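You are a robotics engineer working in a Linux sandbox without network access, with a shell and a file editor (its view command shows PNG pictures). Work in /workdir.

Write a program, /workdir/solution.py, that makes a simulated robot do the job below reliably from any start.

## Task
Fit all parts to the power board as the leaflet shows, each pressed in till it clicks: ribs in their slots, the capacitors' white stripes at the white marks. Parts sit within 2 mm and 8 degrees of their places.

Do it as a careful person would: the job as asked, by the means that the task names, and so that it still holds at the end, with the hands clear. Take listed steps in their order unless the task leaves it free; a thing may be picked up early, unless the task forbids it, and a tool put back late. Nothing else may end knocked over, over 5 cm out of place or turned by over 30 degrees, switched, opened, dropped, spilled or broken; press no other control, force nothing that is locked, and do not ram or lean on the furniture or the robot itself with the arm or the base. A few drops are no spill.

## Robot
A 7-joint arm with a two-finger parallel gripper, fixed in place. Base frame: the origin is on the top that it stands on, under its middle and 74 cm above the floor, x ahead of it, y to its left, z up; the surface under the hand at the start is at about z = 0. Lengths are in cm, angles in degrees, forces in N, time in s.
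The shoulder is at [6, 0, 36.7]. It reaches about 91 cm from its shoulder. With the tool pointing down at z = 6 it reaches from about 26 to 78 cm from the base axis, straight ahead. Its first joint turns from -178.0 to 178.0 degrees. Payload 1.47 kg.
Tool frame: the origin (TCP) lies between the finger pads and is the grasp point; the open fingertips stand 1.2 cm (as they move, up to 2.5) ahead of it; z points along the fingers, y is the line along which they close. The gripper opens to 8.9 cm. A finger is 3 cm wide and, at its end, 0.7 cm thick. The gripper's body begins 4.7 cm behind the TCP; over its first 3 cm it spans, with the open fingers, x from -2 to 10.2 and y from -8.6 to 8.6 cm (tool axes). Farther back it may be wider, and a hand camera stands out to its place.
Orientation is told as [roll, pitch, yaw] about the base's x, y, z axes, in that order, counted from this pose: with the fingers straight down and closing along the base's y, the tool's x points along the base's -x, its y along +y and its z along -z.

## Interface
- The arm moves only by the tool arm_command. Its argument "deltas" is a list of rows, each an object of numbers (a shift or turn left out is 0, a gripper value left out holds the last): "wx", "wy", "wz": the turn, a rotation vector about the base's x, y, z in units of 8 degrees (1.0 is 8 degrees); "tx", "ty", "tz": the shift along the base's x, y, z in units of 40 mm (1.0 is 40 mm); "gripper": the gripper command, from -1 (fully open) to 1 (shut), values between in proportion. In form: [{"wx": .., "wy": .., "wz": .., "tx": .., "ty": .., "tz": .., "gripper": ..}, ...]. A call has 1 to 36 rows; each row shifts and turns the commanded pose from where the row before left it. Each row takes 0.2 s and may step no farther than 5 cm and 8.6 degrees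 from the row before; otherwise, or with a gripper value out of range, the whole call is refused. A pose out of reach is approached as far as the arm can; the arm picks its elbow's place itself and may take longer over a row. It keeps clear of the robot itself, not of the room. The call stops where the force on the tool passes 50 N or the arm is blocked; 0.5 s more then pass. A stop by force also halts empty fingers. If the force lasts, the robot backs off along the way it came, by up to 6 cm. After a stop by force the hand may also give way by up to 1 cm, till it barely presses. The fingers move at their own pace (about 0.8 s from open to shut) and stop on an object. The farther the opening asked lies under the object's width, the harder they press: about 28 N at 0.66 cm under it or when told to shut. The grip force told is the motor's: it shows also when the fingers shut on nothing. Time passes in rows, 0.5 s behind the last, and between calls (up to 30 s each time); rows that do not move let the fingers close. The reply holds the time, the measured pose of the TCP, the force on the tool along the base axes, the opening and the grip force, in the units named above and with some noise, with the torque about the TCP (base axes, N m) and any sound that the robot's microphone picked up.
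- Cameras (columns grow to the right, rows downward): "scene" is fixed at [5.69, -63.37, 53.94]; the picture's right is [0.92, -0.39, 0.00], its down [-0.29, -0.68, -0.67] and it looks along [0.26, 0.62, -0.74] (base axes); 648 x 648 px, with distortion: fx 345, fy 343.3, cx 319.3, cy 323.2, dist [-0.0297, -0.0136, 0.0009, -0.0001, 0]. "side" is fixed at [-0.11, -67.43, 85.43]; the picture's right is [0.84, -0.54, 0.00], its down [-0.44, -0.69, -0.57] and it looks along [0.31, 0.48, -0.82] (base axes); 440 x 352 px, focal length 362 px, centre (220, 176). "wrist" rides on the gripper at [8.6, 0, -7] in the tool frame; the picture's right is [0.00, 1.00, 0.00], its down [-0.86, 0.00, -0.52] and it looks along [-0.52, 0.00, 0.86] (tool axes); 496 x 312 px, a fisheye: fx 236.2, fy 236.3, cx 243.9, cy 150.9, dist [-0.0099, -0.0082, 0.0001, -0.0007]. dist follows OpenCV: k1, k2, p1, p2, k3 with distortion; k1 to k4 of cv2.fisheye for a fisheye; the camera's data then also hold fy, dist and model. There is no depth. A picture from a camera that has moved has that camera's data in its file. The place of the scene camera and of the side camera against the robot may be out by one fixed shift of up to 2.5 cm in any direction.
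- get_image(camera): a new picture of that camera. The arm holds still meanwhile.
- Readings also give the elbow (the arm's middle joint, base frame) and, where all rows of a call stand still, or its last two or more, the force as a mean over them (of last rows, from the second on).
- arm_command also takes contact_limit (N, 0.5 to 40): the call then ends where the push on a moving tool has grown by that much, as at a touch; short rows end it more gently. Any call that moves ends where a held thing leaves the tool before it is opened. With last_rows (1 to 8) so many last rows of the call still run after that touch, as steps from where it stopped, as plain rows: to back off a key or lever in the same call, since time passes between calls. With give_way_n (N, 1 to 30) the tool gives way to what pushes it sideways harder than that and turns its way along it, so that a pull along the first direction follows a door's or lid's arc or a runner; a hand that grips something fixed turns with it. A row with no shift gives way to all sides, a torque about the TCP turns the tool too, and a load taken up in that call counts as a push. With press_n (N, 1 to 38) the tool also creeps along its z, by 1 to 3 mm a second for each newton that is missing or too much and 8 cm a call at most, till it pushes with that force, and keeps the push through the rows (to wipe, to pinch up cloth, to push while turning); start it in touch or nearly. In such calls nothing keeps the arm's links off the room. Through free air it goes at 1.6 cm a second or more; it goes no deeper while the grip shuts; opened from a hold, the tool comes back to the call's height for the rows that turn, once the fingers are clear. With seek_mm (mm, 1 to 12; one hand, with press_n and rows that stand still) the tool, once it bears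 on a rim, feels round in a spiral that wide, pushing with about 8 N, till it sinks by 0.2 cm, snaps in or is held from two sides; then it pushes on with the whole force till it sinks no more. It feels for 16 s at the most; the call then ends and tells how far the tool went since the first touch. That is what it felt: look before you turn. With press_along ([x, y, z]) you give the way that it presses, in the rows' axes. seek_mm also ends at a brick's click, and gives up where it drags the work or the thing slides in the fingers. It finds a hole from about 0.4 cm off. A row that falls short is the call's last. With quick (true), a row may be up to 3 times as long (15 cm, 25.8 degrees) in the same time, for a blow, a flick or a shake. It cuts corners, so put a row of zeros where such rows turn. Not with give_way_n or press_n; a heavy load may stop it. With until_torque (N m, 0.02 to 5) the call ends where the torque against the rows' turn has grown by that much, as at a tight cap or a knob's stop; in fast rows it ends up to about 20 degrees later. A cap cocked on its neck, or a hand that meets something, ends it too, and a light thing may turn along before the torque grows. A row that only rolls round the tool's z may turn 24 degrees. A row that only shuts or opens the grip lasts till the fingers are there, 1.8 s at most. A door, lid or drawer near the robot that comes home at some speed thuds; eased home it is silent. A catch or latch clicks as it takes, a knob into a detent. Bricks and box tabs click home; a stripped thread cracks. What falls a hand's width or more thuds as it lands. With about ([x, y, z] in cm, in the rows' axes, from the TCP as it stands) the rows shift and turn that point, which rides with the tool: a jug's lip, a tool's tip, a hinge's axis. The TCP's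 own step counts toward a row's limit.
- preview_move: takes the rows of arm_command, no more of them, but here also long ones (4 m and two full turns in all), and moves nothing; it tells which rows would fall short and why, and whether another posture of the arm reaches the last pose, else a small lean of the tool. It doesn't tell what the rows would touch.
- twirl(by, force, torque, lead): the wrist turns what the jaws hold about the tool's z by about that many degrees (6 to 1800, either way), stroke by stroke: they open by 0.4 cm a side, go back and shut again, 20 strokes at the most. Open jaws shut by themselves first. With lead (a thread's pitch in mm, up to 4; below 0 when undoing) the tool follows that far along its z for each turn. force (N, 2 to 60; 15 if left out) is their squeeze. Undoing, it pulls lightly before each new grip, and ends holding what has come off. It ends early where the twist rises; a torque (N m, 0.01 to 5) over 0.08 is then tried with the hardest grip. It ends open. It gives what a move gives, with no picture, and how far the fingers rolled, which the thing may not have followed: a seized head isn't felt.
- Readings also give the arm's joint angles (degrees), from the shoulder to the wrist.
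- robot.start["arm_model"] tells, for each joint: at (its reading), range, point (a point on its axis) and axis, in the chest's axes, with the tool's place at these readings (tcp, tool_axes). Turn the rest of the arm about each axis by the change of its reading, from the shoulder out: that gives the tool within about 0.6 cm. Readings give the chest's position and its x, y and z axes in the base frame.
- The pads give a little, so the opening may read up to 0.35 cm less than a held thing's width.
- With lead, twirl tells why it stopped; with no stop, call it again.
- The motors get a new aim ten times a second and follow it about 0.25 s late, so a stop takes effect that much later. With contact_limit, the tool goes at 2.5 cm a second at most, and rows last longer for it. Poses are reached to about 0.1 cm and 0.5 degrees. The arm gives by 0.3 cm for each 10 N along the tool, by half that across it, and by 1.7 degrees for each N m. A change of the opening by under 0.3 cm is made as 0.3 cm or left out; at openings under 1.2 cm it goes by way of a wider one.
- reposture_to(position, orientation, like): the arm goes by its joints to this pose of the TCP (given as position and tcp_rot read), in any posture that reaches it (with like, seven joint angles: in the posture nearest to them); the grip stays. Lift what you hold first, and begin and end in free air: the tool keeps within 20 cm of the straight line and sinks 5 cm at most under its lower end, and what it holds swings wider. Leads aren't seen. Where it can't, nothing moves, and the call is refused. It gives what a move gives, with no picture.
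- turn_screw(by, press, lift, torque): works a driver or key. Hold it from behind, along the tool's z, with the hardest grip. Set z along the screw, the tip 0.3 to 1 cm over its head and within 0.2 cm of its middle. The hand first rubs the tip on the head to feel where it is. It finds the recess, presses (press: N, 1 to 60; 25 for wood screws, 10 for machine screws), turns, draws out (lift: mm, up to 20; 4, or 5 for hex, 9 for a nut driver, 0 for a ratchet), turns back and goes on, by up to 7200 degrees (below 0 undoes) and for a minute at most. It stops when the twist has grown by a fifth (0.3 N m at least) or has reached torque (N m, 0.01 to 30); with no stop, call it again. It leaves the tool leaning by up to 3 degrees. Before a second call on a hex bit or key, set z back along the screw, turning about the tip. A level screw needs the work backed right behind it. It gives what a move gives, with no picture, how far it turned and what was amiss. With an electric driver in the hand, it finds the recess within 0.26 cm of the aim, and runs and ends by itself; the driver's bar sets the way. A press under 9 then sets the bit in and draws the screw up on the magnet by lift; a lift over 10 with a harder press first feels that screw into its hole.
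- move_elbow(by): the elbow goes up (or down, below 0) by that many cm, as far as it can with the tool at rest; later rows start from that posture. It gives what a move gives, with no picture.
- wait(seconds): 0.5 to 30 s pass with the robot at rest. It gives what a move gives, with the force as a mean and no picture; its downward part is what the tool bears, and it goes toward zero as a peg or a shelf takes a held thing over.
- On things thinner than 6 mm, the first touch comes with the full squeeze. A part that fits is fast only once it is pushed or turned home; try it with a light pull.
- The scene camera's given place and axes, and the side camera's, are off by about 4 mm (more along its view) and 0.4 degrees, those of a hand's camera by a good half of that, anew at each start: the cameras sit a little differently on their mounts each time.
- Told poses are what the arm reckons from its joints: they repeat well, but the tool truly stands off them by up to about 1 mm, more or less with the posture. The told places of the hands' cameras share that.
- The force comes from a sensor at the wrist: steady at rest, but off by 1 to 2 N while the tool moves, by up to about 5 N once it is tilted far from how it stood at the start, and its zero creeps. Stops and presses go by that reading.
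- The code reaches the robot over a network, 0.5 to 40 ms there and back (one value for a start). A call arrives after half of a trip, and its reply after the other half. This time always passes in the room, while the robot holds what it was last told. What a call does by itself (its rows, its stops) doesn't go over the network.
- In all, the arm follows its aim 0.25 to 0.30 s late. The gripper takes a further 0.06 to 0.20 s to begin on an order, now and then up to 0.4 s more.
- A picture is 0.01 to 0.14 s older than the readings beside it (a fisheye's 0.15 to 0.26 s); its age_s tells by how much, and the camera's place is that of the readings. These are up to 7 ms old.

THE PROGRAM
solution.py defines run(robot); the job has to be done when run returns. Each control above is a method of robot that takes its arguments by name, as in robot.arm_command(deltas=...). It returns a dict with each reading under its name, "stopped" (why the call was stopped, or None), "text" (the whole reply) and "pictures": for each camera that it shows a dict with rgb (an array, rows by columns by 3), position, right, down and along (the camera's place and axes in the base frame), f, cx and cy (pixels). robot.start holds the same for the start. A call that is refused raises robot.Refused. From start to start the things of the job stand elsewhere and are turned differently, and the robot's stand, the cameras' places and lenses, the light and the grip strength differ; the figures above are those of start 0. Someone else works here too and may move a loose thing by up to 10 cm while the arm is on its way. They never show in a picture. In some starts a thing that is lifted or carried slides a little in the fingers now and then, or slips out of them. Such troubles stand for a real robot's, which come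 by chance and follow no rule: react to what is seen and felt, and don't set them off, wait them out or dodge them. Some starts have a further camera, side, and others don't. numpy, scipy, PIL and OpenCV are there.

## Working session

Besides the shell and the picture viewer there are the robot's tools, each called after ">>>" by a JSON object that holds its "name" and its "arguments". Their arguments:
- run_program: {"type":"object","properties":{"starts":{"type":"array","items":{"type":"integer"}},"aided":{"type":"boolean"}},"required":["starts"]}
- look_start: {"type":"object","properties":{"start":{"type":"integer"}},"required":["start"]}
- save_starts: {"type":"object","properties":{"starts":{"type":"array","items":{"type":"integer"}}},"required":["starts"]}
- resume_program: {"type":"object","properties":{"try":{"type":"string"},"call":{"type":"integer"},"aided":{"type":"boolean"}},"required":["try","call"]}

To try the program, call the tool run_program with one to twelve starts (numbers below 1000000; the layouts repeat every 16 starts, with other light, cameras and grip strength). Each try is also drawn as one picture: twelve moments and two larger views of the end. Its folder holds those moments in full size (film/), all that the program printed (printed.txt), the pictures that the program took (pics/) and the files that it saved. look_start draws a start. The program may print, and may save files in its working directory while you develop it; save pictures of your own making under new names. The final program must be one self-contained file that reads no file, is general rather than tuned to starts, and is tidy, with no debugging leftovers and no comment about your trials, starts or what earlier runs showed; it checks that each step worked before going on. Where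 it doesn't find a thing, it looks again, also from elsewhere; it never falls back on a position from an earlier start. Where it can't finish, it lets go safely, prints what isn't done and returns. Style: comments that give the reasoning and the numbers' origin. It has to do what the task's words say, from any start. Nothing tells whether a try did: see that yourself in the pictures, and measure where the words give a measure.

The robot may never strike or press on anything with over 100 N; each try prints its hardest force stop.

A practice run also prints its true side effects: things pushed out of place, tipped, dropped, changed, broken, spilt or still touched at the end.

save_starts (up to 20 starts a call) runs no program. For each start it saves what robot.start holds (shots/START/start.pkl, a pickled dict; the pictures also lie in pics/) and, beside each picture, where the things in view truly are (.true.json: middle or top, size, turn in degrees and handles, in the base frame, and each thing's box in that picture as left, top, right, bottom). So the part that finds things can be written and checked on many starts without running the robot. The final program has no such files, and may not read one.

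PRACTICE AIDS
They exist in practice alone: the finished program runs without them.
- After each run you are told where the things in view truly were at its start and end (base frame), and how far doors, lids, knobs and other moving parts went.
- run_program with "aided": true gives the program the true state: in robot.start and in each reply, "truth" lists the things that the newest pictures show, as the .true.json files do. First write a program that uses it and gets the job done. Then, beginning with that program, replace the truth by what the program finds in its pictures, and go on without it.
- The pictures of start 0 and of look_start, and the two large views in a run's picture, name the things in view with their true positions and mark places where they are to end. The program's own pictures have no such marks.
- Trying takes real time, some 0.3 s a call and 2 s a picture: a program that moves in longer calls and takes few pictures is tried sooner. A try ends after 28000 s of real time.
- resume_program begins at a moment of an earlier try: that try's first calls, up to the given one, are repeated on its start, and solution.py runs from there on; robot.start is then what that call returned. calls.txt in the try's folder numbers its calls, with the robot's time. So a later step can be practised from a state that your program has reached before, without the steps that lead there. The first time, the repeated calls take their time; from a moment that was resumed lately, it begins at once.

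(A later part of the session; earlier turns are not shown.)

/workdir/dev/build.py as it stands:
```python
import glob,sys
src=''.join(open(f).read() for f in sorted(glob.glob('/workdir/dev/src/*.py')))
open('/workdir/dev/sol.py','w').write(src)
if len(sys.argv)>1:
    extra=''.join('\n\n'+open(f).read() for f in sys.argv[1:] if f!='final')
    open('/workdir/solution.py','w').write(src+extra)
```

```bash
cd /workdir/dev; cat src/00_head.py src/30_arm.py
```

```text
"""Fit the fifteen parts to the power board, in the leaflet's order.

Everything is found by laying solid models over the hand camera's pictures. A part that
lies on its side is taken with a leaning hand, stood up, and taken anew from above; then
it is set into its socket by sight and touch and pressed till it clicks.
Lengths are in cm, angles in degrees, forces in N. A pose is a 4 x 4 matrix.
"""
import functools
import itertools

import cv2
import numpy as np
from scipy import ndimage
from scipy.spatial.transform import Rotation

X, Y, Z = np.eye(3)
DOWN = np.diag([-1.0, 1.0, -1.0])       # the tool's axes at roll = pitch = yaw = 0


class Trouble(Exception):
    """A step didn't work out; the caller looks again and tries another way."""


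class Moved(Trouble):
    """A thing isn't where it was last seen."""


# ---------------------------------------------------------------------------- poses

def turn(axis, degrees):
    """The rotation matrix about a unit axis."""
    return cv2.Rodrigues(np.radians(degrees) * np.asarray(axis, float))[0]


def pose(at=(0, 0, 0), rotation=None, yaw=0.0):
    T = np.eye(4)
    T[:3, :3] = turn(Z, yaw) if rotation is None else rotation
    T[:3, 3] = at
    return T


def inverse(T):
    return pose(-T[:3, :3].T @ T[:3, 3], T[:3, :3].T)


def carry(T, points):
    return np.asarray(points, float) @ T[:3, :3].T + T[:3, 3]


def shifted(T, by):
    return pose(T[:3, 3] + by, T[:3, :3])


def nudged(T, step):
    """T shifted by step[:3] and turned about its own origin by step[3:] (radians)."""
    return pose(T[:3, 3] + step[:3], cv2.Rodrigues(np.asarray(step[3:], float))[0] @ T[:3, :3])


def offset(A, B):
    """The step that nudges B to A."""
    return np.r_[A[:3, 3] - B[:3, 3], Rotation.from_matrix(A[:3, :3] @ B[:3, :3].T).as_rotvec()]


def apart(A, B):
    """Distance and angle between two poses."""
    step = offset(A, B)
    return np.linalg.norm(step[:3]), np.degrees(np.linalg.norm(step[3:]))


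def unit(v):
    return v / np.maximum(np.linalg.norm(v, axis=-1, keepdims=True), 1e-9)


def heading(v):
    return np.degrees(np.arctan2(v[1], v[0]))


def between(a, b):
    """The angle between two directions."""
    return np.degrees(np.arccos(np.clip(np.sum(unit(a) * unit(b), -1), -1, 1)))


def lean(v):
    return between(v, Z)


def across(a, b):
    """The distance between two places, as seen from above."""
    return np.linalg.norm(np.subtract(a, b)[..., :2], axis=-1)


def levelled(T):
    return pose(T[:3, 3] * [1, 1, 0], yaw=heading(T[:3, 0]))


CORNERS = np.array(list(itertools.product((-1.0, 1.0), repeat=3)))
QUARTER_TURNS = np.round(Rotation.create_group("O").as_matrix())    # the 24 of a cube


# ------------------------------------------------------------------------------ arm

WIDEST = 8.88
CAMERA = pose((8.6, 0, -7), np.array([[0, 1, 0], [-0.8568, 0, -0.5156], [-0.5156, 0, 0.8568]]).T)


def tip_reach(opening):
    """How far the fingertips stand ahead of the TCP: they swing on links (from pictures)."""
    return np.interp(opening, (0, 1.3, 2.2, 3.1, 4.4, 6.7, WIDEST), (2.43, 2.53, 2.53, 2.48, 2.37, 1.96, 1.23))


def finger_solids(inner, outer):
    """The space that the fingers sweep between two openings, in the tool frame."""
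    tip = max(tip_reach(inner), tip_reach(outer))
    return [box(1.5, (s * inner / 2, s * (outer / 2 + thick)), (tip - back, tip - front), BLACK)
            for s in (-1, 1) for thick, front, back in ((0.68, 0, 1.7), (1.3, 1.7, 4.2))]


def bulk_solids(opening):
    """The four links and the body's front; then body, wrist and camera (from the scene camera)."""
    links = [box(1.6, (s * opening / 2, s * (opening / 2 + out)), z, BLACK)
             for s in (-1, 1) for out, z in ((2.6, (-3.4, -1.5)), (4.2, (-7.5, -3.4)))]
    return [*links, box(2.5, 5.5, (-8, -4.7), WHITE), box(3.7, 5.2, (-18, -8), WHITE), box(3.7, 3.7, (-26, -18), WHITE),
            box((-5.4, -2.5), 1.7, (-12.5, -8), BLACK), box((3.7, 8), 1, (-13, -8.5), BLACK),
            box(1.6, 1.6, (-2.6, 0.3), BLACK).placed(CAMERA)]


def carry_all(poses, points):
    """Points (n x 3) under each of many poses (m x 4 x 4)."""
    return points @ np.swapaxes(poses[:, :3, :3], 1, 2) + poses[:, None, :3, 3]


@functools.lru_cache(maxsize=None)
def hand_points(inner, outer):
    return skin(finger_solids(inner, outer), 0.6), skin(bulk_solids(outer), 2.0)


class Room:
    """A map of the height of everything: of solids, and of ground that is a coarser such map.
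    What is clear of it can also go straight up."""

    CELL, SPAN = 0.15, 105

    def __init__(self, solids, ground=np.zeros((1, 1))):
        size = round(2 * self.SPAN / self.CELL)
        self.maps = {0: cv2.resize(np.float32(ground), (size, size), interpolation=cv2.INTER_NEAREST)}
        for solid in solids:
            i, j = self.cells(carry(solid.T, CORNERS * solid.half))
            window = np.s_[i.min():i.max() + 1, j.min():j.max() + 1]
            x, y = (np.mgrid[window] + 0.5) * self.CELL - self.SPAN
            drop, _ = solid.hit((x, y, 200.0), np.float32(-Z).reshape(3, 1, 1))
            np.maximum(self.maps[0][window], 200 - drop, out=self.maps[0][window])

    def cells(self, points):
        return [np.clip(((points[..., k] + self.SPAN) / self.CELL).astype(int), 0, len(self.maps[0]) - 1)
                for k in (0, 1)]

    def height(self, points, within=0.0):
        """The greatest height within that distance of each point."""
        n = int(round(within / self.CELL))
        if n not in self.maps:
            self.maps[n] = cv2.dilate(self.maps[0], np.ones((2 * n + 1, 2 * n + 1), np.uint8))
        return self.maps[n][tuple(self.cells(points))]

    def clear(self, poses, points, beside, below):
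        placed = carry_all(poses, points)
        return np.all(placed[..., 2] >= self.height(placed, beside) + below, 1)

    def takes_hand(self, tools, inner, outer, margin):
        """Which tool poses keep the fingers a margin off everything, and the rest further."""
        fingers, bulk = hand_points(round(inner, 1), round(outer, 1))
        ok = self.clear(tools, fingers, margin, max(0.17, 0.7 * margin))
        ok[ok] = self.clear(tools[ok], bulk, 0.45 + margin, 0.35 + margin)
        return ok

    def takes_arm(self, joints):
        """joints: the places of the seven joints, for many postures. A link's radius is 5.5."""
        share = np.linspace(0, 1, 6)[:, None, None, None]
        ends = joints[:, [3, 4, 6]]
        along = ends[:, :2] * share + ends[:, 1:] * (1 - share)
        return np.all(along[..., 2] >= self.height(along, 5.5) + 6.5, (0, 2))


def turns(axis, degrees):
    return Rotation.from_rotvec(np.radians(degrees)[..., None] * axis).as_matrix()


class Chain:
    """The arm's kinematics. Stretched upright, its joints turn about z, y, z, y, z, y, z."""

    def __init__(self, start):
        model, chest = start["arm_model"], pose(start["chest position"], np.array(start["chest axes"]).T)
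        self.zero = np.array(model["at"])
        self.points = carry(chest, model["point"])
        self.axes = unit(np.array(model["axis"]) @ chest[:3, :3].T)
        self.tool = chest @ pose(model["tcp"], Rotation.from_matrix(np.array(model["tool_axes"]).T).as_matrix())
        tools, joints = self.forward(np.zeros((1, 7)))
        self.upright, (self.shoulder, elbow, wrist) = tools[0], joints[0, [1, 3, 4]]
        self.upper, self.fore, self.hand = elbow - self.shoulder, wrist - elbow, tools[0, :3, 3] - wrist
        # Ten degrees inside the ranges; further where the arm would be straight or fold on itself.
        self.low, self.high = np.array(model["range"]).T + [[10], [-10]]
        self.low[3], self.high[3], self.low[4], self.high[4] = 32, 153, -140, 140

    def forward(self, postures):
        """The tool's pose and the joints' places for each posture."""
        T, joints = np.tile(np.eye(4), (len(postures), 1, 1)), []
        for point, axis, angle in zip(self.points, self.axes, (postures - self.zero).T):
            joints.append(carry_all(T, point[None])[:, 0])
            T[:, :3, :3] = T[:, :3, :3] @ turns(axis, angle)
            T[:, :3, 3] = joints[-1] - T[:, :3, :3] @ point
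        return T @ self.tool, np.stack(joints, 1)

    def postures(self, tool, step=4.0):
        """All postures that reach a pose, for the last joint taken in steps.

        That joint fixes the wrist's place, whose distance fixes the elbow's bend; the
        forearm must then be square to the sixth axis, which leaves two solutions.
        """
        q7 = np.tile(np.arange(self.low[6], self.high[6], step), 2)
        R6 = tool[:3, :3] @ self.upright[:3, :3].T @ turns(Z, -q7)
        span = tool[:3, 3] - R6 @ self.hand - self.shoulder
        a, b = np.linalg.norm(self.upper), np.linalg.norm(self.fore)
        bend = (np.sum(span ** 2, 1) - a * a - b * b) / (2 * a * b)
        q4 = np.degrees(np.arccos(np.clip(bend, -1, 1))) + heading(self.upper[::-2]) - heading(self.fore[::-2])
        local = turns(Y, -q4) @ self.upper + self.fore
        span6 = np.einsum("nji,nj->ni", R6, span)
        ratio = local[:, 2] / np.hypot(span6[:, 0], span6[:, 2])
        branch = np.repeat([1, -1], len(q7) // 2)
        q6 = np.degrees(branch * np.arccos(np.clip(ratio, -1, 1)) - np.arctan2(span6[:, 0], span6[:, 2]))
        R5 = R6 @ turns(Y, -q6)
        span5 = np.einsum("nji,nj->ni", R5, span)
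        q5 = heading(local.T) - heading(span5.T)
        R3 = R5 @ turns(Z, -q5) @ turns(Y, -q4)
        q1, q3 = np.degrees(np.arctan2(R3[:, 1, 2], R3[:, 0, 2])), np.degrees(np.arctan2(R3[:, 2, 1], -R3[:, 2, 0]))
        q = np.stack([q1, lean(R3[:, :, 2]), q3, q4, q5, q6, q7], 1)
        q = np.stack([q, q * [1, -1, 1, 1, 1, 1, 1] + [180, 0, 180, 0, 0, 0, 0]])       # the shoulder's two ways
        q = (q + 180) % 360 - 180
        # An arm that is wound round the back of its base can only come back past the pole.
        plain = (np.abs(q[..., 2]) < 120) & (np.abs(q[..., 0] - heading(span.T)) < 150)
        return q[plain & (np.abs(bend) < 1) & (np.abs(ratio) < 1) & np.all((q >= self.low) & (q <= self.high), -1)]

    def best(self, tool, room, near=None, step=4.0):
        """The easiest posture for a pose and its cost, or (None, inf)."""
        q = self.postures(tool, step)
        if not len(q):
            return None, np.inf
        joints = self.forward(q)[1]
        cost = np.where(room.takes_arm(joints), np.sum((q[:, [2, 4]] / [90, 90]) ** 2, 1), np.inf)
        cost += 3 * (room.height(joints[:, 3], 11) > joints[:, 3, 2])       # the elbow needs room to move, too
        cost += np.sum(((q[:, [3, 5, 6]] - [95, 45, 0]) / [60, 100, 165]) ** 4, 1)
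        # Keep the elbow from behind the base, and leave it some bend in hand to lift the tool.
        cost += np.maximum(-25 - q[:, 1], 0) / 15 + np.maximum(np.abs(q[:, 3] - 93) - 53, 0) / 7
        if near is not None:
            cost += np.abs(q - near).max(1) / 100
        return q[cost.argmin()] if np.isfinite(cost.min()) else None, cost.min()


def line(A, B, pace=4.5, swing=8.0):
    """Poses from after A to B, a row apart."""
    distance, angle = apart(B, A)
    n = max(1, int(np.ceil(max(distance / pace, angle / swing))))
    return np.array([nudged(A, offset(B, A) * k / n) for k in range(1, n + 1)])


class Arm:
    """Moves the hand. aim: the commanded pose. load: points of what it holds (tool frame).
    clicks: how many the microphone has heard. zero: what the force sensor reads in free air."""

    def __init__(self, robot):
        self.robot, self.chain = robot, Chain(robot.start)
        self.opening, self.load, self.clicks, self.dice = WIDEST, None, 0, np.random.default_rng(0)
        self.note(robot.start)
        self.aim, self.zero = self.tool, self.force

    def note(self, reply):
        turned = Rotation.from_euler("xyz", reply["tcp_rot"], degrees=True).as_matrix()
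        self.tool, self.joints = pose(reply["position"], turned @ DOWN), np.array(reply["joint angles"])
        self.width = reply["gripper_width"]
        self.force = np.array(reply.get("mean force", reply["contact_force"]))
        self.clicks += any(row.startswith("heard") and ("snap" in row or "click" in row)
                           for row in reply["text"].splitlines())
        self.stopped, self.short = reply["stopped"], "out of reach" in reply["text"]

    def follow(self, poses, rest=0, **options):
        """Go through poses a row each, then rest for some rows; tells why it was stopped."""
        grip = float(np.clip(1 - 2 * self.opening / WIDEST, -1, 1))
        steps = [offset(B, A) / np.repeat([4, np.radians(8)], 3) for A, B in zip([self.aim, *poses], poses)]
        rows = [dict(zip(("tx", "ty", "tz", "wx", "wy", "wz"), map(float, step)), gripper=grip) for step in steps]
        rows += [{"gripper": grip}] * rest
        for first in range(0, len(rows), 36):
            self.note(self.robot.arm_command(deltas=rows[first:first + 36], **options))
            due = [self.aim, *poses[:first + 36]][-1]
            if self.short and not self.stopped and np.any(np.greater(apart(self.tool, due), (0.3, 1.5))):
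                self.stopped = "the arm falls short"
            if self.stopped:
                break
        self.aim = self.tool if self.stopped or "press_n" in options else due
        return self.stopped

    def glide(self, target, pace=4.5, **options):
        return self.follow(line(self.aim, target, pace), **options)

    def settle(self, target):
        """Correct what is off by more than the arm's own steps allow (0.12 cm, 0.5 degrees)."""
        for _ in range(3):
            error = offset(self.tool, target)
            off = np.abs(error) > np.repeat([0.085, np.radians(0.45)], 3)
            if not off.any():
                break
            self.aim = nudged(target, np.where(off, error, offset(self.aim, target)))
            self.must(self.glide(target, rest=1))

    def set_opening(self, opening):
        self.opening = min(opening, WIDEST)
        self.follow([], rest=1)

    def press(self, force, **options):
        """Push down gently, giving way sideways so that a part can follow its socket."""
        force = float(np.clip(self.zero[2] + force, 1, 38))
        return self.follow([], rest=6, press_n=force, press_along=[0, 0, -1], give_way_n=1, **options)

    def bear_down(self, force, lowest):
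        """Push straight down till a click, or up to a force, or till the tool is as low as that.

        The arm gives by 1 cm for 13 N and creeps outward by half as much, which would tip a
        part over. So it goes in steps that allow for this, each making good the last one's
        drift and yielding by 1 cm for 30 N from the side.
        """
        start, clicks = self.tool, self.clicks
        down = -Z - 0.5 * unit((start[:3, 3] - self.chain.shoulder) * [1, 1, 0])
        for _ in range(20):
            felt = self.force - self.zero
            if self.clicks > clicks or felt[2] > force or self.tool[2, 3] < lowest:
                break
            step = offset(start, self.tool) * [0.7, 0.7, 0, 0.7, 0.7, 0.7]
            step[:3] += felt * [0.7, 0.7, 0] / 30 + down * np.clip((force - felt[2]) / 25, 0.15, 0.4)
            if self.follow([nudged(self.aim, step)], rest=2):
                break
        self.glide(self.tool, pace=1.0, rest=1)

    @staticmethod
    def must(stopped):
        if stopped:
            raise Trouble(stopped)

    def free(self, tools, room, margin):
        widths = (self.width, self.width) if self.load is not None else sorted((self.width, self.opening))
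        ok = room.takes_hand(tools, *widths, margin)
        return ok.all() and (self.load is None or room.clear(tools, self.load, margin, margin).all())

    def climb(self, tool, posture, room):
        """The way up from a pose: (clearance of hand and load, pose, posture) every 2 cm.
        Where the arm would fold or stretch too far it also leads outward or inward."""
        points = np.vstack([*hand_points(2.0, 2.0)] + ([] if self.load is None else [self.load]))
        way = [(carry(tool, points)[:, 2].min(), tool, posture)]
        while way[-1][0] < 30:
            clearance, tool, posture = way[-1]
            easier = unit((tool[:3, 3] - self.chain.shoulder) * [1, 1, 0]) * np.sign(posture[3] - 90)
            for aside in (0, 1, 2.5, 4):
                higher = shifted(tool, 2 * Z + aside * easier)
                reached = self.nearest(higher, posture, 35)
                if reached is not None and (not aside or self.free(line(tool, higher, 1.0), room, 0.15)):
                    way.append((clearance + 2, higher, reached))
                    break
            else:
                break
        return way

    def travel(self, target, room, lifts=4):
        """Go to a pose: up, across as low as is safe (what slips out falls less far), down."""
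        goal, _ = self.chain.best(target, room, self.joints, step=1.0)
        if goal is None:
            raise Trouble("out of reach")
        ways = self.climb(self.aim, self.joints, room), self.climb(target, goal, room)
        for height in (1.5, 3.5, 6.5, 9.5, 14, 20, 30):
            up, down = (way[:1 + sum(step[0] < height for step in way)] for way in ways)
            (_, start, first), (_, end, last) = up[-1], down[-1]
            lift, sink = [step[1] for step in up[1:]], [step[1] for step in down[-2::-1]]
            straight = self.nearest(end, first, 45)
            if straight is not None and np.abs(straight - last).max() < 25:
                if self.free(line(start, end, 1.0, 2.0), room, 1.0):
                    # The arm follows late, so it waits a row at each corner.
                    over = line(start, end, pace=4.5 if self.load is None else 2.5)
                    return self.must(self.follow(lift + lift[-1:] + [*over, end] + sink, rest=1))
            route = (self.load is not None and self.low_route(first, last, room)
                     or self.route(first, last, room, tries=0 if height < 6 else 30 if height < 30 else 150))
            if route:
                if lift or self.load is None and abs(self.width - self.opening) > 0.3:
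                    self.must(self.follow(lift, rest=1))
                if all(self.swing(posture, room) for posture in route):
                    return self.must(self.follow([*line(self.aim, end)] + sink, rest=1))
                if lifts:
                    return self.travel(target, room, lifts - 1)
                break
        if not lifts or ways[0][-1][0] >= 30:
            raise Trouble("no free way")
        # Near the ends of its joints the robot may still find a way up that climb doesn't.
        self.glide(shifted(self.tool, 4 * Z), pace=1.0, rest=1)
        self.aim = self.tool
        return self.travel(target, room, lifts - 1)

    def nearest(self, tool, posture, within):
        """The posture that rows would lead to from a given one, if one is within so many degrees."""
        q = self.chain.postures(tool, step=1.0)
        change = np.linalg.norm(q - posture, axis=1)
        return q[change.argmin()] if len(q) and change.min() < within else None

    def sweep(self, first, last):
        return self.chain.forward(np.linspace(first, last, int(np.abs(last - first).max() / 2) + 2))

    def passes(self, first, last, room, margin=1.2):
        tools, joints = self.sweep(first, last)
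        return room.takes_arm(joints).all() and self.free(tools, room, margin)

    def route(self, first, last, room, tries):
        """Postures to pass on a free way. Where the tool would dip or swing wide on the direct
        one, some are tried at random beside it, the nearest first."""
        if self.passes(first, last, room):
            return [last]
        if not (self.passes(first, first, room) and self.passes(last, last, room)):
            return None
        for spread in np.linspace(5, 25, 150)[:tries]:
            shares = np.sort(self.dice.uniform(0.1, 0.9, (1 + (spread > 12), 1)), 0)
            aside = spread * self.dice.normal(size=7) * [0.5, 1, 0.5, 1, 0.5, 1, 0.3]
            stops = [first, *np.clip(first + shares * (last - first) + aside, self.chain.low, self.chain.high), last]
            if all(self.passes(a, b, room) for a, b in zip(stops, stops[1:])):
                return stops[1:]
        return None

    def low_route(self, first, last, room):
        """Postures to pass with a load, in short stages and as low as is free, so that it neither falls
        far nor flies if it slips out. The hand turns as on the direct way, but goes evenly round the base."""
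        direct = np.linspace(first, last, int(np.abs(last - first).max() / 15) + 2)
        tools, foot = self.chain.forward(direct)[0], self.chain.shoulder * [1, 1, 0]
        out = tools[:, :3, 3] - foot
        polar = np.c_[across(out, 0), np.unwrap(heading(out.T), period=360), out[:, 2]]
        stops = [first]
        for n, (radius, azimuth, height) in enumerate(np.linspace(polar[0], polar[-1], len(direct))[1:-1], 1):
            for rise, wider in itertools.product(np.arange(0, 12, 1.5), (0, 4, -4, 8)):
                place = foot + turn(Z, azimuth) @ (radius + wider, 0, height + rise)
                posture = self.nearest(pose(place, tools[n, :3, :3]), (direct[n] + stops[-1]) / 2, 60)
                if posture is not None and self.passes(stops[-1], posture, room):
                    if n < len(direct) - 2 or self.passes(posture, last, room):
                        stops.append(posture)
                        break
            else:
                return None
        return stops[1:] + [last] if self.passes(stops[-1], last, room) else None

    def swing(self, posture, room, depth=0):
        """Go by the joints; in halves where the robot would find the tool's way too curved. The arm
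        picks its elbow's place itself, so the way is checked anew; tells whether it was still free."""
        if not self.passes(self.joints, posture, room, 0.9):
            return False
        tools, _ = self.sweep(self.joints, posture)
        places = tools[:, :3, 3]
        astray = np.linalg.norm(places - np.linspace(places[0], places[-1], len(places)), axis=1).max()
        if depth >= 3 or astray < 15 and places[:, 2].min() > min(places[0, 2], places[-1, 2]) - 3:
            angles = Rotation.from_matrix(tools[-1, :3, :3] @ DOWN).as_euler("xyz", degrees=True)
            try:
                self.note(self.robot.reposture_to(position=places[-1].tolist(), orientation=angles.tolist(),
                                                  like=posture.tolist()))
                self.aim = self.tool if self.stopped else tools[-1]
                self.must(self.stopped)
                return True
            except self.robot.Refused as refusal:
                if depth >= 3:
                    raise Trouble(str(refusal)) from refusal
        return self.swing((self.joints + posture) / 2, room, depth + 1) and self.swing(posture, room, depth + 1)
```

```bash
cd /workdir/dev; cat src/55_plan.py src/70_job.py
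```

```text
# ------------------------------------------------------------------------- planning

@functools.lru_cache(maxsize=None)
def grasps_of(kind):
    """The ways to hold a kind of part: the tool's poses in its frame, the widths, and costs.

    Both pads must bear, well inside their edges, on the widest thing between them. A wide
    patch near the part's middle holds best; pins and blades are a last resort, and so is a
    shallow bite, from which the fingers may spring off.
    """
    points, found = skin(kind.solids, 0.2), []
    inset = 0.03 if kind in CARDS else 0.15     # a card that lies flat has no more to offer
    for closing, first, extra in ((X, Z, 0), (Z, X, 1.5), (Y, Z, 0))[:3 - (kind is CAPACITOR)]:
        for angle in range(0, 360, 15):
            ahead = turn(closing, angle) @ first
            R = np.array([np.cross(closing, ahead), closing, ahead]).T
            x, y, z = (points @ R).T
            for side, deep in itertools.product(np.linspace(-1.2, 1.2, 5), np.arange(-1.5, 2.2, 0.2)):
                within = np.minimum(np.minimum(1.5 - np.abs(x - side), deep - z), z - deep + 3.8)
                if within.max() < 0.2:
                    continue
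                faces = y[within > -0.12].min(), y[within > -0.12].max()
                borne = [(within > inset) & (np.abs(y - face) < 0.04) for face in faces]
                patches = [np.c_[x, z][on] for on in borne]
                if min(map(len, patches)) < 4:
                    continue
                hold, middles = min(np.sqrt(p.var(0).sum()) for p in patches), [p.mean(0) for p in patches]
                if hold > 0.22 and across(*middles) < 0.6:
                    width, middle = faces[1] - faces[0], np.mean(middles, 0)
                    G = pose(R @ (side, np.mean(faces), deep - tip_reach(width)), R)
                    cost = extra + 0.6 / hold + 0.2 * np.linalg.norm(middle) + 0.4 * abs(side - middle[0])
                    cost += 10 * max(min(0.6, kind.half[1]) - min(within[on].max() for on in borne), 0)
                    found += [(G @ pose(yaw=flip), round(width, 1), cost) for flip in (0, 180)]
    return tuple(np.array(column) for column in zip(*found))


def roll_of(part):
    """The turn about its axis that brings a lying capacitor's y up."""
    return pose(yaw=heading(part.T[2, :2]) - 90 if part.kind is CAPACITOR else 0)


def grasps_on(part):
    """A capacitor is round: lying, it's held about level; on end, from any side."""
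    G, widths, costs = grasps_of(part.kind)
    if part.kind is not CAPACITOR:
        return G, widths, costs
    if abs(part.T[2, 2]) < 0.9:
        spins = [(roll_of(part) @ pose(yaw=yaw), abs(yaw) / 20) for yaw in (0, -20, 20)]
    else:
        steep = G[:, 2, 2] * np.sign(part.T[2, 2]) < (-0.8 if part.T[2, 2] > 0 else -0.4)
        G, widths, costs = G[steep], widths[steep], costs[steep]
        spins = [(pose(yaw=yaw), 0) for yaw in range(0, 180, 15)]
    return (np.vstack([spin @ G for spin, _ in spins]), np.tile(widths, len(spins)),
            np.hstack([costs + extra for _, extra in spins]))


MARGINS = (0, 0.1, 0.25, 0.4, 0.6)      # the arm and a fit are each good to about 0.1


def tightness(margins):
    """What it costs to work with so little room."""
    return np.interp(margins, MARGINS, (1e3, 2.5, 0.9, 0.3, 0))


def opening_for(width, margin):
    return width + 2 * margin + 0.3


def margins_at(room, tools, widths):
    """The widest margin that the hand keeps at each pose, opened by as much; 0 for none."""
    kept = np.zeros(len(tools))
    for width in np.unique(widths):
        left = np.flatnonzero(widths == width)
        for margin in MARGINS[1:]:
            left = left[room.takes_hand(tools[left], width, opening_for(width, margin), margin)]
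            kept[left] = margin
    return kept


def way_out(tool):
    """The steepest way up along which the pads keep their distance from a part's sides."""
    return unit(Z - tool[2, 1] * tool[:3, 1])


def rise_from(part, tool):
    """The shift that takes the fingertips from a grasp to 1.2 cm over the part."""
    tips = carry(tool, hand_points(2.0, 2.0)[0])[:, 2].min()
    return max(3, carry(part.T, part.kind.points)[:, 2].max() + 1.2 - tips) * way_out(tool)


class Move:
    """A grasp G (the tool in the part's frame) with its margin, and the goal that it serves."""

    def __init__(self, cost, part, G, width, margin, goal):
        self.cost, self.part, self.G, self.width, self.margin, self.goal = cost, part, G, width, margin, goal


class Slide:
    """The shut fingers go from one pose to another, having come down opened so far; the thing ends over foot."""

    def __init__(self, first, last, opening, foot):
        self.first, self.last, self.opening, self.end = first, last, opening, foot + 1.5 * Z


class Planner:
    """Chooses grasps and goals. failed: tool poses at which a grasp has gone wrong."""

    def __init__(self, bench):
        self.bench, self.chain, self.failed = bench, bench.arm.chain, []

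    def effort(self, tool, room):
        posture, cost = self.chain.best(tool, room, step=8.0)
        if posture is not None and not 45 < posture[3] < 130:   # stretched or folded, it must still be able to rise
            cost = max(cost, self.chain.best(shifted(tool, 5 * way_out(tool)), room, step=8.0)[1])
        return cost / 2

    def next_move(self, part, socket, without=()):
        """Into the socket if it stands upright; else stand it up; else lay it where that can be done."""
        room = self.bench.room(without=(part, *without))
        move = self.seat(part, socket, room) if lean(part.T[:3, 2]) < 20 else None
        if move is None:
            move = self.choose(part, self.stands(part, room), room, base=4)
        return self.lay_aside(part, room) if move is None or move.cost > 13 and self.lay_aside(part, room) else move

    def seat(self, part, socket, room):
        seat = self.bench.places[BOARD] @ socket.seat
        seats = [Goal(seat @ pose(yaw=yaw), 0, BOARD, socket, True) for yaw in (0, 180)[:1 + part.kind.twofold]]
        return self.choose(part, seats, room, steepest=31)

    def parkings(self, part, hold, origin):
        """Goals at which a part that is in the hand can be got rid of, its old place first."""
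        room, grasp = self.bench.room(), (inverse(hold)[None], np.round([self.bench.arm.width], 1), np.zeros(1))
        part.T = self.bench.arm.tool @ hold
        for goals in itertools.chain([[origin], self.stands(part, room)], self.beds(part, room)):
            move = self.choose(part, goals, room, grasps=grasp)
            if move:
                yield move.goal

    def lay_aside(self, part, room):
        moves = [self.choose(part, goals, room, base=8) for goals in self.beds(part, room)]
        return min(filter(None, moves), key=lambda move: move.cost, default=None)

    def stands(self, part, room):
        """Places to stand a part up. A capacitor is too unsteady on its pins without a ring round it."""
        if part.kind is not CAPACITOR:
            return [Goal(pose(spot + part.kind.half[2] * Z, yaw=yaw), cost / 2)
                    for spot, cost in self.bench.spots(room, part.T[:3, 3]) for yaw in range(0, 360, 30)]
        goals = []
        for fixture, place in self.bench.places.items():
            for socket in fixture.sockets:
                seat = place @ socket.seat
                empty = room.height(seat[:3, 3], 1.0) < seat[2, 3] - 1 and across(seat[:3, 3], part.T[:3, 3]) > 1
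                if socket.kind is CAPACITOR and empty:
                    above = [pose(seat[:3, 3] + 3 * Z, turn(Z, yaw) @ DOWN) for yaw in (0, 120, 240)]
                    cost = min(5, *(self.effort(tool, room) for tool in above)) + 4 * (fixture is BOARD)
                    goals += [Goal(seat @ pose(yaw=yaw), cost, fixture, socket) for yaw in range(0, 360, 24)]
        return goals

    def beds(self, part, room):
        """For each side that a part can lie on, places where a leaning hand can take it up.
        On the table a card is too thin for that, so it's laid on top of a ring nest."""
        spots = self.bench.spots(room, part.T[:3, 3])
        if part.kind in CARDS and RING_BLOCK in self.bench.places:
            spots = [(carry(self.bench.places[RING_BLOCK] @ ring.floor, CAPACITOR.depth * Z), 0)
                     for ring in RING_BLOCK.sockets if ring.kind is CAPACITOR]
        on_rib = 1.5 * (part.kind.rib is not None)
        sides = [(turn(X, 90), 0), (turn(X, -90), on_rib), (turn(Y, 90), 1.5), (turn(Y, -90), 1.5)]
        for R, extra in sides[:2] if part.kind in (CHOKE, *CARDS) else sides:
            goals, height = [], -(part.kind.points @ R[2]).min()
            for (spot, cost), yaw in itertools.product(spots, range(0, 360, 15 if part.kind in CARDS else 45)):
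                T = pose(spot + height * Z, turn(Z, yaw) @ R)
                leaning = pose(T[:3, 3] + 1.7 * Z, turn(Z, heading(T[:3, 2])) @ turn(Y, 58) @ DOWN)
                if not spot[2] or room.takes_hand(leaning[None], 5.1, 6, 0.25)[0]:
                    goals.append(Goal(T @ inverse(roll_of(part)), extra + cost / 2 + self.effort(leaning, room)))
            yield goals

    def push(self, foot, room):
        """The easiest push that brings a wedged thing out on to the open table, or None."""
        bench, out = self.bench, unit((foot - self.chain.shoulder) * [1, 1, 0])
        cheapest, push = 14, None
        for far, yaw in itertools.product((5, 7.5, 10, 13), range(0, 360, 10)):
            way = turn(Z, yaw) @ X
            track = foot + np.outer(np.linspace(1.5, far, 12), way)
            if room.height(track, 0.9).any() or not bench.table[plan_cell(track[-1] + 5 * way)]:
                continue
            cramped = 2 * sum(room.height(track[-1], within) > 0 for within in (2, 3, 4))
            for height, spin, slant in itertools.product((0.8, 1.3, 1.8), (90, 270), (0, -20, 20, -40, 40)):
                R = turn(np.cross(Z, out), slant) @ turn(Z, yaw + spin) @ DOWN
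                tools = np.array([pose(foot + along * way + height * Z - tip_reach(0) * R[:, 2], R)
                                  for along in np.linspace(-4.4, far - 2.2, 20)])
                cost = cramped + far / 5 + height + abs(slant) / 40
                if cost < cheapest and room.takes_hand(tools, 0, 0, 0.25).all():
                    cost += max(self.effort(tools[n], room) for n in (0, -1))
                    if cost < cheapest:
                        cheapest, push = cost, Slide(tools[0], tools[-1], 0, track[-1])
        return push

    def drag(self, foot, room):
        """For a thing too far off for a proper grasp: a pinch with the very fingertips, as deep
        as they reach and however askew, that drags it nearer. Or None."""
        inward = heading(self.chain.shoulder - foot)
        ways = [far * turn(Z, inward + yaw) @ X for far in (12, 8, 5) for yaw in (0, -25, 25, -50, 50)]
        ways = [way for way in ways if not room.height(np.linspace(foot + way / 3, foot + way, 9), 3).any()]
        if across(foot, self.chain.shoulder) < 65:
            return None
        for deep, opening, yaw, slant in itertools.product((1.2, 0.6, 0, -0.6, -1.2, -1.8), (WIDEST, 6.5),
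                                                           (0, -15, 15, -30, 30), (45, 52, 58, 64)):
            R = turn(Z, inward + yaw) @ turn(Y, slant) @ DOWN
            tips = foot + deep * unit(R[:, 2] * [1, 1, 0]) + (1.5 * R[2, 0] + 0.4) * Z      # a finger is 3 wide
            first = pose(tips - tip_reach(0) * R[:, 2], R)
            for way in ways if self.effort(first, room) < 5 else ():
                last = shifted(first, way + 0.2 * Z)
                tools = np.array([first, *line(first, last, 1.0)])
                if room.takes_hand(tools, 0, opening, 0.25).all() and self.effort(last, room) < 5:
                    return Slide(first, last, opening, foot + way)
        return None

    def choose(self, part, goals, room, steepest=70, base=0, grasps=None):
        """The cheapest move to one of the goals (which all lean alike), or None."""
        if not goals:
            return None
        G, widths, costs = grasps or grasps_on(part)
        leans = [lean(-(T @ G)[:, :3, 2]) for T in (part.T, goals[0].T)]
        able = (leans[0] < 70) & (leans[1] < steepest) & (np.abs((part.T @ G)[:, 2, 1]) < 0.65)
        costs = base + costs + (leans[0] / 60) ** 2 + (leans[1] / 10 if steepest < 45 else (leans[1] / 45) ** 2)
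        G, widths, costs = G[able], widths[able], costs[able]
        tools = part.T @ G
        margins = margins_at(room, tools, widths)
        for n in np.flatnonzero((margins > 0) & (np.abs(tools[:, 2, 1]) > 0.1)):
            path = line(tools[n], shifted(tools[n], 3 * way_out(tools[n])), 1.0)
            margins[n] = min(margins[n], margins_at(room, path, np.full(len(path), widths[n])).min())
        costs += tightness(margins)
        for tool in self.failed:
            near = np.linalg.norm(tools[:, :3, 3] - tool[:3, 3], axis=1) < 2.5
            costs += 2 * (near & (np.einsum("nij,ij->n", tools[:, :3, :3], tool[:3, :3]) > 2.88))
        # Grasps that point the same way cost the arm about the same.
        ways = np.unique(np.round(G[:, :3, :3], 2).reshape(-1, 9) + 0.0, axis=0, return_inverse=True)[1].ravel()
        for way in np.unique(ways[margins > 0]):
            same = np.flatnonzero(ways == way)
            costs[same] += self.effort(tools[same[costs[same].argmin()]], room)
        best = Move(100, *[None] * 5)
        for goal in sorted(goals, key=lambda goal: goal.cost):
            left, tried = np.flatnonzero(costs + goal.cost < best.cost), set()
            totals = costs[left] + goal.cost + tightness(margins_at(room, goal.T @ G[left], widths[left]))
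            for total, n in sorted(zip(totals, left)):
                if total < best.cost and ways[n] not in tried:
                    tried.add(ways[n])
                    total += self.effort(goal.T @ G[n], room)
                    if total < best.cost:
                        best = Move(total, part, G[n], widths[n], margins[n], goal)
        return best if best.part else None


# ------------------------------------------------------------------------------ job

REACH = 95      # the fingertips get 93 from the shoulder, and a part's end is 2 nearer than its middle


class Job:
    def __init__(self, robot):
        self.arm = Arm(robot)
        self.bench = Bench(self.arm, Eye(self.arm))
        self.planner, self.hand = Planner(self.bench), Hand(self.bench)

    def examine(self, place, radius=9):
        try:
            self.bench.examine(place, radius)
        except Trouble as trouble:
            print("No close look:", trouble)

    def lead(self, kind):
        """The likeliest blob for a kind of part that hasn't been examined, or None."""
        bench, centre = self.bench, self.bench.places[BOARD][:3, 3]
        blobs = [blob for blob in bench.blobs if blob.hue == kind.hue and across(blob.place, centre) < OURS - 2
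                 and np.linalg.norm(blob.place - self.arm.chain.shoulder) < REACH
                 and all(across(blob.place, place) > 3 for place in bench.examined)]

        def promise(blob):
            """What lies far off or stands high is more likely another job's; shade in a fixture looks black."""
            far = across(blob.place, centre)
            foreign = far / 200 + max(far - 44, 0) / 20 + max(blob.place[2] - 3.5, 0) / 10
            shade = blob.hue == "black" and bool(bench.nest_at(blob.place, KINDS) or bench.over_board(blob.place))
            looks = sum(across(blob.place, place) < 3 for place in bench.examined_before)
            return blob.strength - foreign - 0.2 * (shade + looks)

        return max(blobs, default=None, key=promise)

    def wedged(self, kind):
        """Plain blobs for a kind of part that a close look couldn't make out, and that lie against something."""
        bench = self.bench
        return [blob for blob in bench.blobs if blob.hue == kind.hue and blob.strength > 0.4
                and across(blob.place, bench.places[BOARD][:3, 3]) < 40
                and any(across(blob.place, place) < 3 for place in bench.examined)
                and bench.room(without=[blob]).height(blob.place, 3) > 0]

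    def shove(self, thing, place):
        """Slide a part or blob to where it can be got at, and look at it anew; tells whether it could."""
        bench, planner = self.bench, self.planner
        room = bench.room(without=[thing] + [blob for blob in bench.blobs if across(blob.place, place) < 2.5])
        slide = planner.drag(place * [1, 1, 0], room) or planner.push(place * [1, 1, 0], room)
        if slide:
            self.hand.slide(slide)
            bench.parts = [part for part in bench.parts if part is not thing]
            bench.blobs = [blob for blob in bench.blobs if blob is not thing] + [Blob("black", slide.end, 1)]
            self.examine(slide.end)
        return bool(slide)

    def choose(self, socket):
        """The best move towards filling a socket. It looks on while what it knows is awkward."""
        bench, kind, vain, shoves, searches = self.bench, socket.kind, 0, 0, 0
        for _ in range(30):
            parts = [part for part in bench.loose() if part.kind is kind]
            moves = list(filter(None, (self.planner.next_move(part, socket) for part in parts)))
            # What has fallen on the board is in the way, and goes first.
            move = min(moves, default=None,
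                       key=lambda m: m.cost + 2 * (not m.part.sure) - 20 * bench.over_board(m.part.T[:3, 3]))
            missing = sum(s.kind is kind for s in BOARD.sockets) - sum(part.kind is kind for part in bench.parts)
            blob = self.lead(kind)
            if not parts and shoves < 2 and any(self.shove(thing, thing.place) for thing in self.wedged(kind)):
                shoves += 1
            elif missing > 0 and blob and vain < 4 and (move is None or move.cost > 11 and blob.real):
                self.examine(blob.place)
                vain += sum(part.kind is kind for part in bench.loose()) <= len(parts)
            elif move and move.part.studied:
                return move
            elif move:
                move.part.studied = True
                self.examine(move.part.T[:3, 3])
            elif parts:
                move = self.make_room(parts, socket)
                if move:
                    return move
                if shoves > 5 or not any(self.shove(part, part.T[:3, 3]) for part in parts):
                    self.examine(parts[0].T[:3, 3])
                    raise Trouble("the fingers can't get at it")
                shoves += 1
            elif searches < 2:
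                bench.search()
                self.examine(carry(bench.places[BOARD], 4 * Z), 15)
                vain, searches = 0, searches + 1
            else:
                break
        raise Trouble("it's nowhere to be seen")

    def make_room(self, parts, socket):
        """A move that takes a neighbour out of the way of one of these parts, or None."""
        bench = self.bench
        for part in parts:
            place = part.T[:3, 3]
            dubious = [blob for blob in bench.blobs if across(blob.place, place) < 6 or blob.strength < 0.3]
            move = self.planner.next_move(part, socket, dubious)
            if move:
                return move
            for other in sorted(bench.loose(), key=lambda other: across(other.T[:3, 3], place))[1:]:
                if across(other.T[:3, 3], place) < 9 and self.planner.next_move(part, socket, [other]):
                    move = self.planner.lay_aside(other, bench.room(without=[other]))
                    if move:
                        return move
        return None

    def fill(self, socket):
        """Move after move till the socket holds its part; gives that part."""
        hand, stuck = self.hand, 0
        for _ in range(20):
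            move = None
            try:
                move = self.choose(socket)
                hand.take(move)
                if move.goal.final:
                    hand.insert(move.goal)
                    return move.part
                hand.set_down(move.goal)
            except Trouble as trouble:
                print(f"{socket.kind.name}: {trouble}")
                stuck += move is None
                if stuck > 3:
                    break
                if move:
                    self.recover(move, isinstance(trouble, Moved))
        raise Trouble(f"the {socket.kind.name} can't be fitted")

    def empty_hand(self):
        """Put what is held where it's safe, let go, and rise."""
        arm, hand, part = self.arm, self.hand, self.hand.part
        if hand.holds():
            arm.glide(shifted(arm.tool, 2 * Z), pace=0.5, contact_limit=10, rest=1)
            for goal in itertools.islice(self.planner.parkings(part, hand.hold, hand.origin), 3):
                try:
                    hand.set_down(goal)
                except Trouble as trouble:
                    print("Can't put it there:", trouble)
                if not hand.holds():
                    break
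            else:
                arm.glide(shifted(arm.tool, -arm.tool[2, 3] * Z), pace=0.5, contact_limit=3)
        if hand.part:
            part.T = arm.tool @ hand.hold
            part.T[2, 3] = min(self.bench.room().height(part.T[:3, 3]), 3) + part.kind.half.min()
        hand.let_go()

    def recover(self, move, moved):
        """Empty the hand and look at what has become of the part; at the whole table,
        if a block may have been moved."""
        bench, part, held = self.bench, move.part, self.hand.part
        touched = not part.studied
        if touched or not moved:
            self.planner.failed.append((self.hand.origin.T if held else part.T) @ move.G)
        self.empty_hand()
        part.sure, part.studied = part.sure and not touched, False
        self.examine(part.T[:3, 3], 12.5)
        if moved and (held or part not in bench.parts and bench.nest_at(part.T[:3, 3], [part.kind])):
            bench.search()

    def align_stripe(self, part):
        """Check a seated capacitor's stripe against the mark, and turn it if it's over 3.5 degrees off."""
        bench, seat = self.bench, part.T
        for _ in range(4):
            try:
                part.T = bench.read_stripe(part)
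                if apart(part.T, seat)[1] < 3.5:
                    return
                move = self.planner.seat(part, part.socket, bench.room(without=[part]))
                if move:
                    self.hand.twist(move)
            except Trouble as trouble:
                print("capacitor:", trouble)
                self.hand.let_go()

    def inspect(self):
        """See that every part is still home; feel for those that don't show it plainly."""
        bench, views = self.bench, []
        for place in carry(bench.places[BOARD], [(-5, 0, 4), (5, 0, 4), (0, 0, 4)]):
            views.append(bench.eye.look_at(place, bench.room(), views, distances=(22, 27)))
        for part in [part for part in bench.parts if part.socket]:
            fit = bench.refit(part, views, 0.3)
            doubtful = fit.share > FITS + 0.15 or apart(fit.T, part.T)[0] > 0.3 or lean(fit.T[:3, 2]) > 3
            if doubtful and not self.hand.press_home(part):
                part.socket, part.sure, part.studied = None, False, False

    def empty_sockets(self):
        return [socket for socket in BOARD.sockets if all(part.socket is not socket for part in self.bench.parts)]

    def run(self):
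        self.bench.survey()
        for _ in range(3):
            for socket in self.empty_sockets():
                part = self.fill(socket)
                if part.kind is CAPACITOR:
                    self.align_stripe(part)
            self.inspect()
            if not self.empty_sockets():
                break

    def finish(self):
        """Leave the hand empty and clear, and tell what isn't done."""
        self.empty_hand()
        self.arm.glide(shifted(self.arm.aim, 8 * Z))
        left = [socket.kind.name for socket in self.empty_sockets()]
        print("Not fitted: " + ", ".join(left) if left else "All parts are fitted.")


def run(robot):
    job = Job(robot)
    try:
        job.run()
    except (Trouble, robot.Refused) as trouble:
        print("Stopped:", trouble)
    job.finish()
```

```bash
cd /workdir/dev; python3 build.py; python3 build.py xlog.py; cat xlog.py | head -90; df -h /workdir | tail -1; du -sh /workdir/runs
```

```text
import pickle, time, traceback, sys, builtins
np.set_printoptions(suppress=True,precision=2,linewidth=250)
LOG=[]; ST={'reply':{},'job':None,'truth':[],'t0':time.time(),'f':None}
def desc(T): return '%s%s'%(np.round(T[:3,3],2),np.round(Rotation.from_matrix(T[:3,:3]).as_euler('xyz',degrees=True),1))
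def say(*a): builtins.print('%4.0f'%ST['reply'].get('time_s',0),*a,file=ST['f'],flush=True)
def print(*a): say('!!',*a); ST['bad']=ST.get('bad',0)+1
_note=Arm.note
def note(self,reply):
    ST['reply']={k:v for k,v in reply.items() if k not in('pictures','truth')}; _note(self,reply)
    h=[l for l in reply['text'].splitlines() if l.startswith('heard')]
    if h and ST['f']: say('   ',h[0])
    if ST['f'] and reply['stopped'] and 'force on the tool has grown' not in reply['stopped'] and not any(w in reply['stopped'] for w in ('sank','felt','spiral','changed by as much')): say('   STOP',reply['stopped'][:110],'/'.join(f.name for f in traceback.extract_stack()[-9:-1] if f.name!='g'))
Arm.note=note
def state():
    j=ST['job']; b=j.bench; h=j.hand
    return dict(places={f.name:T for f,T in b.places.items()},parts=[(p.kind.name,p.T.copy(),p.sure,p.socket and BOARD.sockets.index(p.socket)) for p in b.parts],
      blobs=[(x.hue,x.place,x.strength,x.real) for x in b.blobs],held=h.part and h.part.kind.name,hold=h.hold,mount=b.eye.mount,gain=b.eye.gain,leaflets=[s.T for s in b.leaflets],wall=b.wall and b.wall[0].T,tool=j.arm.tool,joints=j.arm.joints)
def _logged(self):
    o=self.arm.robot.get_image(camera="wrist"); p=o["pictures"]["wrist"]; ST['truth']=o.get('truth',[])
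    names=[f.name for f in traceback.extract_stack()[-8:-1] if f.name!='g']
    q=dict(p); q['rgb']=cv2.imencode('.png',p['rgb'])[1]
    LOG.append(('/'.join(names),q,ST['reply'],ST['truth'],state()))
    view=View(p,self.mount,self.gain); w=self.arm.width
    view.hand=moved(finger_solids(w,w)+bulk_solids(w)[:5],self.arm.tool); view.n=len(LOG)-1
    return view
Eye.snap=_logged
def terr(kind,T,axes=np.eye(3)):
    c=[t for t in ST['truth'] if t['name']==kind.name]
    if not c: return ''
    tr=min(c,key=lambda t:np.linalg.norm(T[:3,3]-t['centre'])); mid=carry(T,(0,.1*(kind.rib is not None),0))
    ya=(heading(T[:3,0])-tr['yaw']+180)%360-180
    if kind.twofold: ya=(ya+90)%180-90
    return 'ERR%s tilt %.0f/%d yaw %.0f'%((mid-tr['centre'])@axes,lean(T[:3,2]),tr['tilt'],ya)
def wrap(cls,name,before=None,after=None):
    f=getattr(cls,name)
    def g(self,*a,**k):
        s=before(self,*a,**k) if before else None
        r=f(self,*a,**k)
        if after: after(self,r,s,*a,**k)
        return r
    setattr(cls,name,g)
REF=False
def intool(h,first=False):
    c=[t for t in ST['truth'] if t['name']==h.part.kind.name]
    if not c: return ''
    T=h.arm.tool@h.hold; tr=min(c,key=lambda t:np.linalg.norm(T[:3,3]-t['centre'])); p=carry(inverse(h.arm.tool),tr['centre'])
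    if first: ST['p0']=p
    d=p-ST['p0']
    return 'SLID%s'%d if np.linalg.norm(d)>.3 else ''
def dm(m):
    t0,t1=m.part.T@m.G,m.goal.T@m.G
    return '%s at %s cost %.1f w %.1f mg %.2f lean %.0f->%.0f %s %s'%(m.part.kind.name,m.part.T[:3,3].round(0),m.cost,m.width,m.margin,lean(-t0[:3,2]),lean(-t1[:3,2]),m.goal.fixture.name[-10:] if m.goal.fixture else 'table%s'%m.goal.T[:2,3].round(0),'FINAL' if m.goal.final else 'up' if m.goal.T[2,2]>.9 else 'lying')
wrap(Hand,'grasp',lambda s,m:say('TAKE',dm(m)),lambda s,r,b,m:(REF and s.eye.snap(),say('  took w %.2f grip %.0f'%(s.arm.width,ST['reply']['grip_force']))))
wrap(Hand,'last_look',None,lambda s,r,b,p:say('  hover #%d moved %s'%(len(LOG)-1,r),terr(p.kind,shifted(p.T,r))))
wrap(Hand,'slide',lambda s,x:say('SLIDE',desc(x.first),x.last[:3,3],x.opening),lambda s,r,_,x:say('  slid to',s.arm.tool[:3,3]))
FITLOG=[]
_align=align
def align(*a,**k):
    f=_align(*a,**k); FITLOG.append(f); del FITLOG[:-8]; return f
def _ch(s,r,b,v):
    f=min(FITLOG[:4],key=lambda f:f.left); t=FITLOG[4]
    say('  hold #%d sh %.2f e %.2f tip %.0f gain %.2f d %s'%(v.n,f.share,f.edges,apart(t.T,s.arm.tool@b)[1],t.left/max(f.left,1e-6),(offset(s.hold,b)*[1,1,1,57,57,57])[[0,2,4]]),terr(s.part.kind,s.arm.tool@s.hold),'SLID' if s.doubt else '')
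wrap(Hand,'check_hold',lambda s,v:(FITLOG.clear(),s.hold)[1],_ch)
def _cs(s,r,b,v,g): say('  socket d %s e %.2f'%(r[:2,3]-g.T[:2,3],max(f.edges for f in FITLOG[-2:])))
wrap(Hand,'check_socket',None,_cs)
def off():
    h=ST['job'].hand; a=h.arm
    return 'f %s off %s'%((a.force-a.zero).round(0),(a.tool@h.hold)[:3,3]-ST['T'][:3,3] if h.part else a.tool[:3,3])
def _ap(s,r,b,g): ST['T']=r; say('  touch',off(),'' if 'force on' in (s.arm.stopped or '') else (s.arm.stopped or 'no stop')[:60])
wrap(Hand,'approach',None,_ap)
def _pr(s,r,b,force,**k):
    if force>1: say('  seek %d'%k['seek_mm'] if k else '  press',off(),(r or 'None')[17:45])
wrap(Arm,'press',None,_pr)
_fo=Arm.follow
def follow(self,*a,**k):
    r=_fo(self,*a,**k)
    if ST.get('bear') is not None: ST['bear'].append((self.force-self.zero,self.tool))
    return r
Arm.follow=follow
def _b0(s,*a): ST['bear']=[]; return s.tool
def _b1(s,r,b,force,low):
    tr,ST['bear']=ST['bear'],None
    say('  bear','' if ST['job'].hand.part else 'TIP',' '.join('%.0f@%.2f'%(f[2],T[2,3]-low) for f,T in tr),'side N %.0f drift %.2f rot %.1f'%(max(np.hypot(*f[:2]) for f,T in tr),max(across(T[:3,3],b[:3,3]) for f,T in tr),max(apart(T,b)[1] for f,T in tr)))
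wrap(Arm,'bear_down',_b0,_b1)
wrap(Hand,'let_go',lambda s:s.part and say('  let go at',(s.arm.tool@s.hold)[:3,3],'f',s.arm.force.round(0)))
def _ex(s,r,b,place,rad):
    say('EXAMINE',np.round(place),'#%d-%d'%(b,len(LOG)-1),' | '.join('%s%s %s'%(p.kind.name[:5],'' if p.sure else '?',terr(p.kind,p.T)) for p in s.loose() if across(p.T[:3,3],place)<3),[(x.hue[:3],round(float(x.strength),2)) for x in s.blobs if x.real and across(x.place,place)<8])
wrap(Bench,'examine',lambda s,p,r:len(LOG),_ex)
wrap(Bench,'read_stripe',None,lambda s,r,b,p:say('  stripe #%d turned %.1f'%(len(LOG)-1,apart(r,p.T)[1]),terr(p.kind,r)))
def _sv(s,r,b): say('SURVEY #%d'%len(LOG),'mount',desc(s.eye.mount),[desc(T) for T in s.places.values()],'leaf',[desc(x.T) for x in s.leaflets[1::2]],[p.kind.name[:3]+'?'*(not p.sure) for p in s.loose()],'real %.0f'%(time.time()-ST['t0']))
/dev/vda        252G  7.2G   75G   9% /
5.6G	/workdir/runs
```

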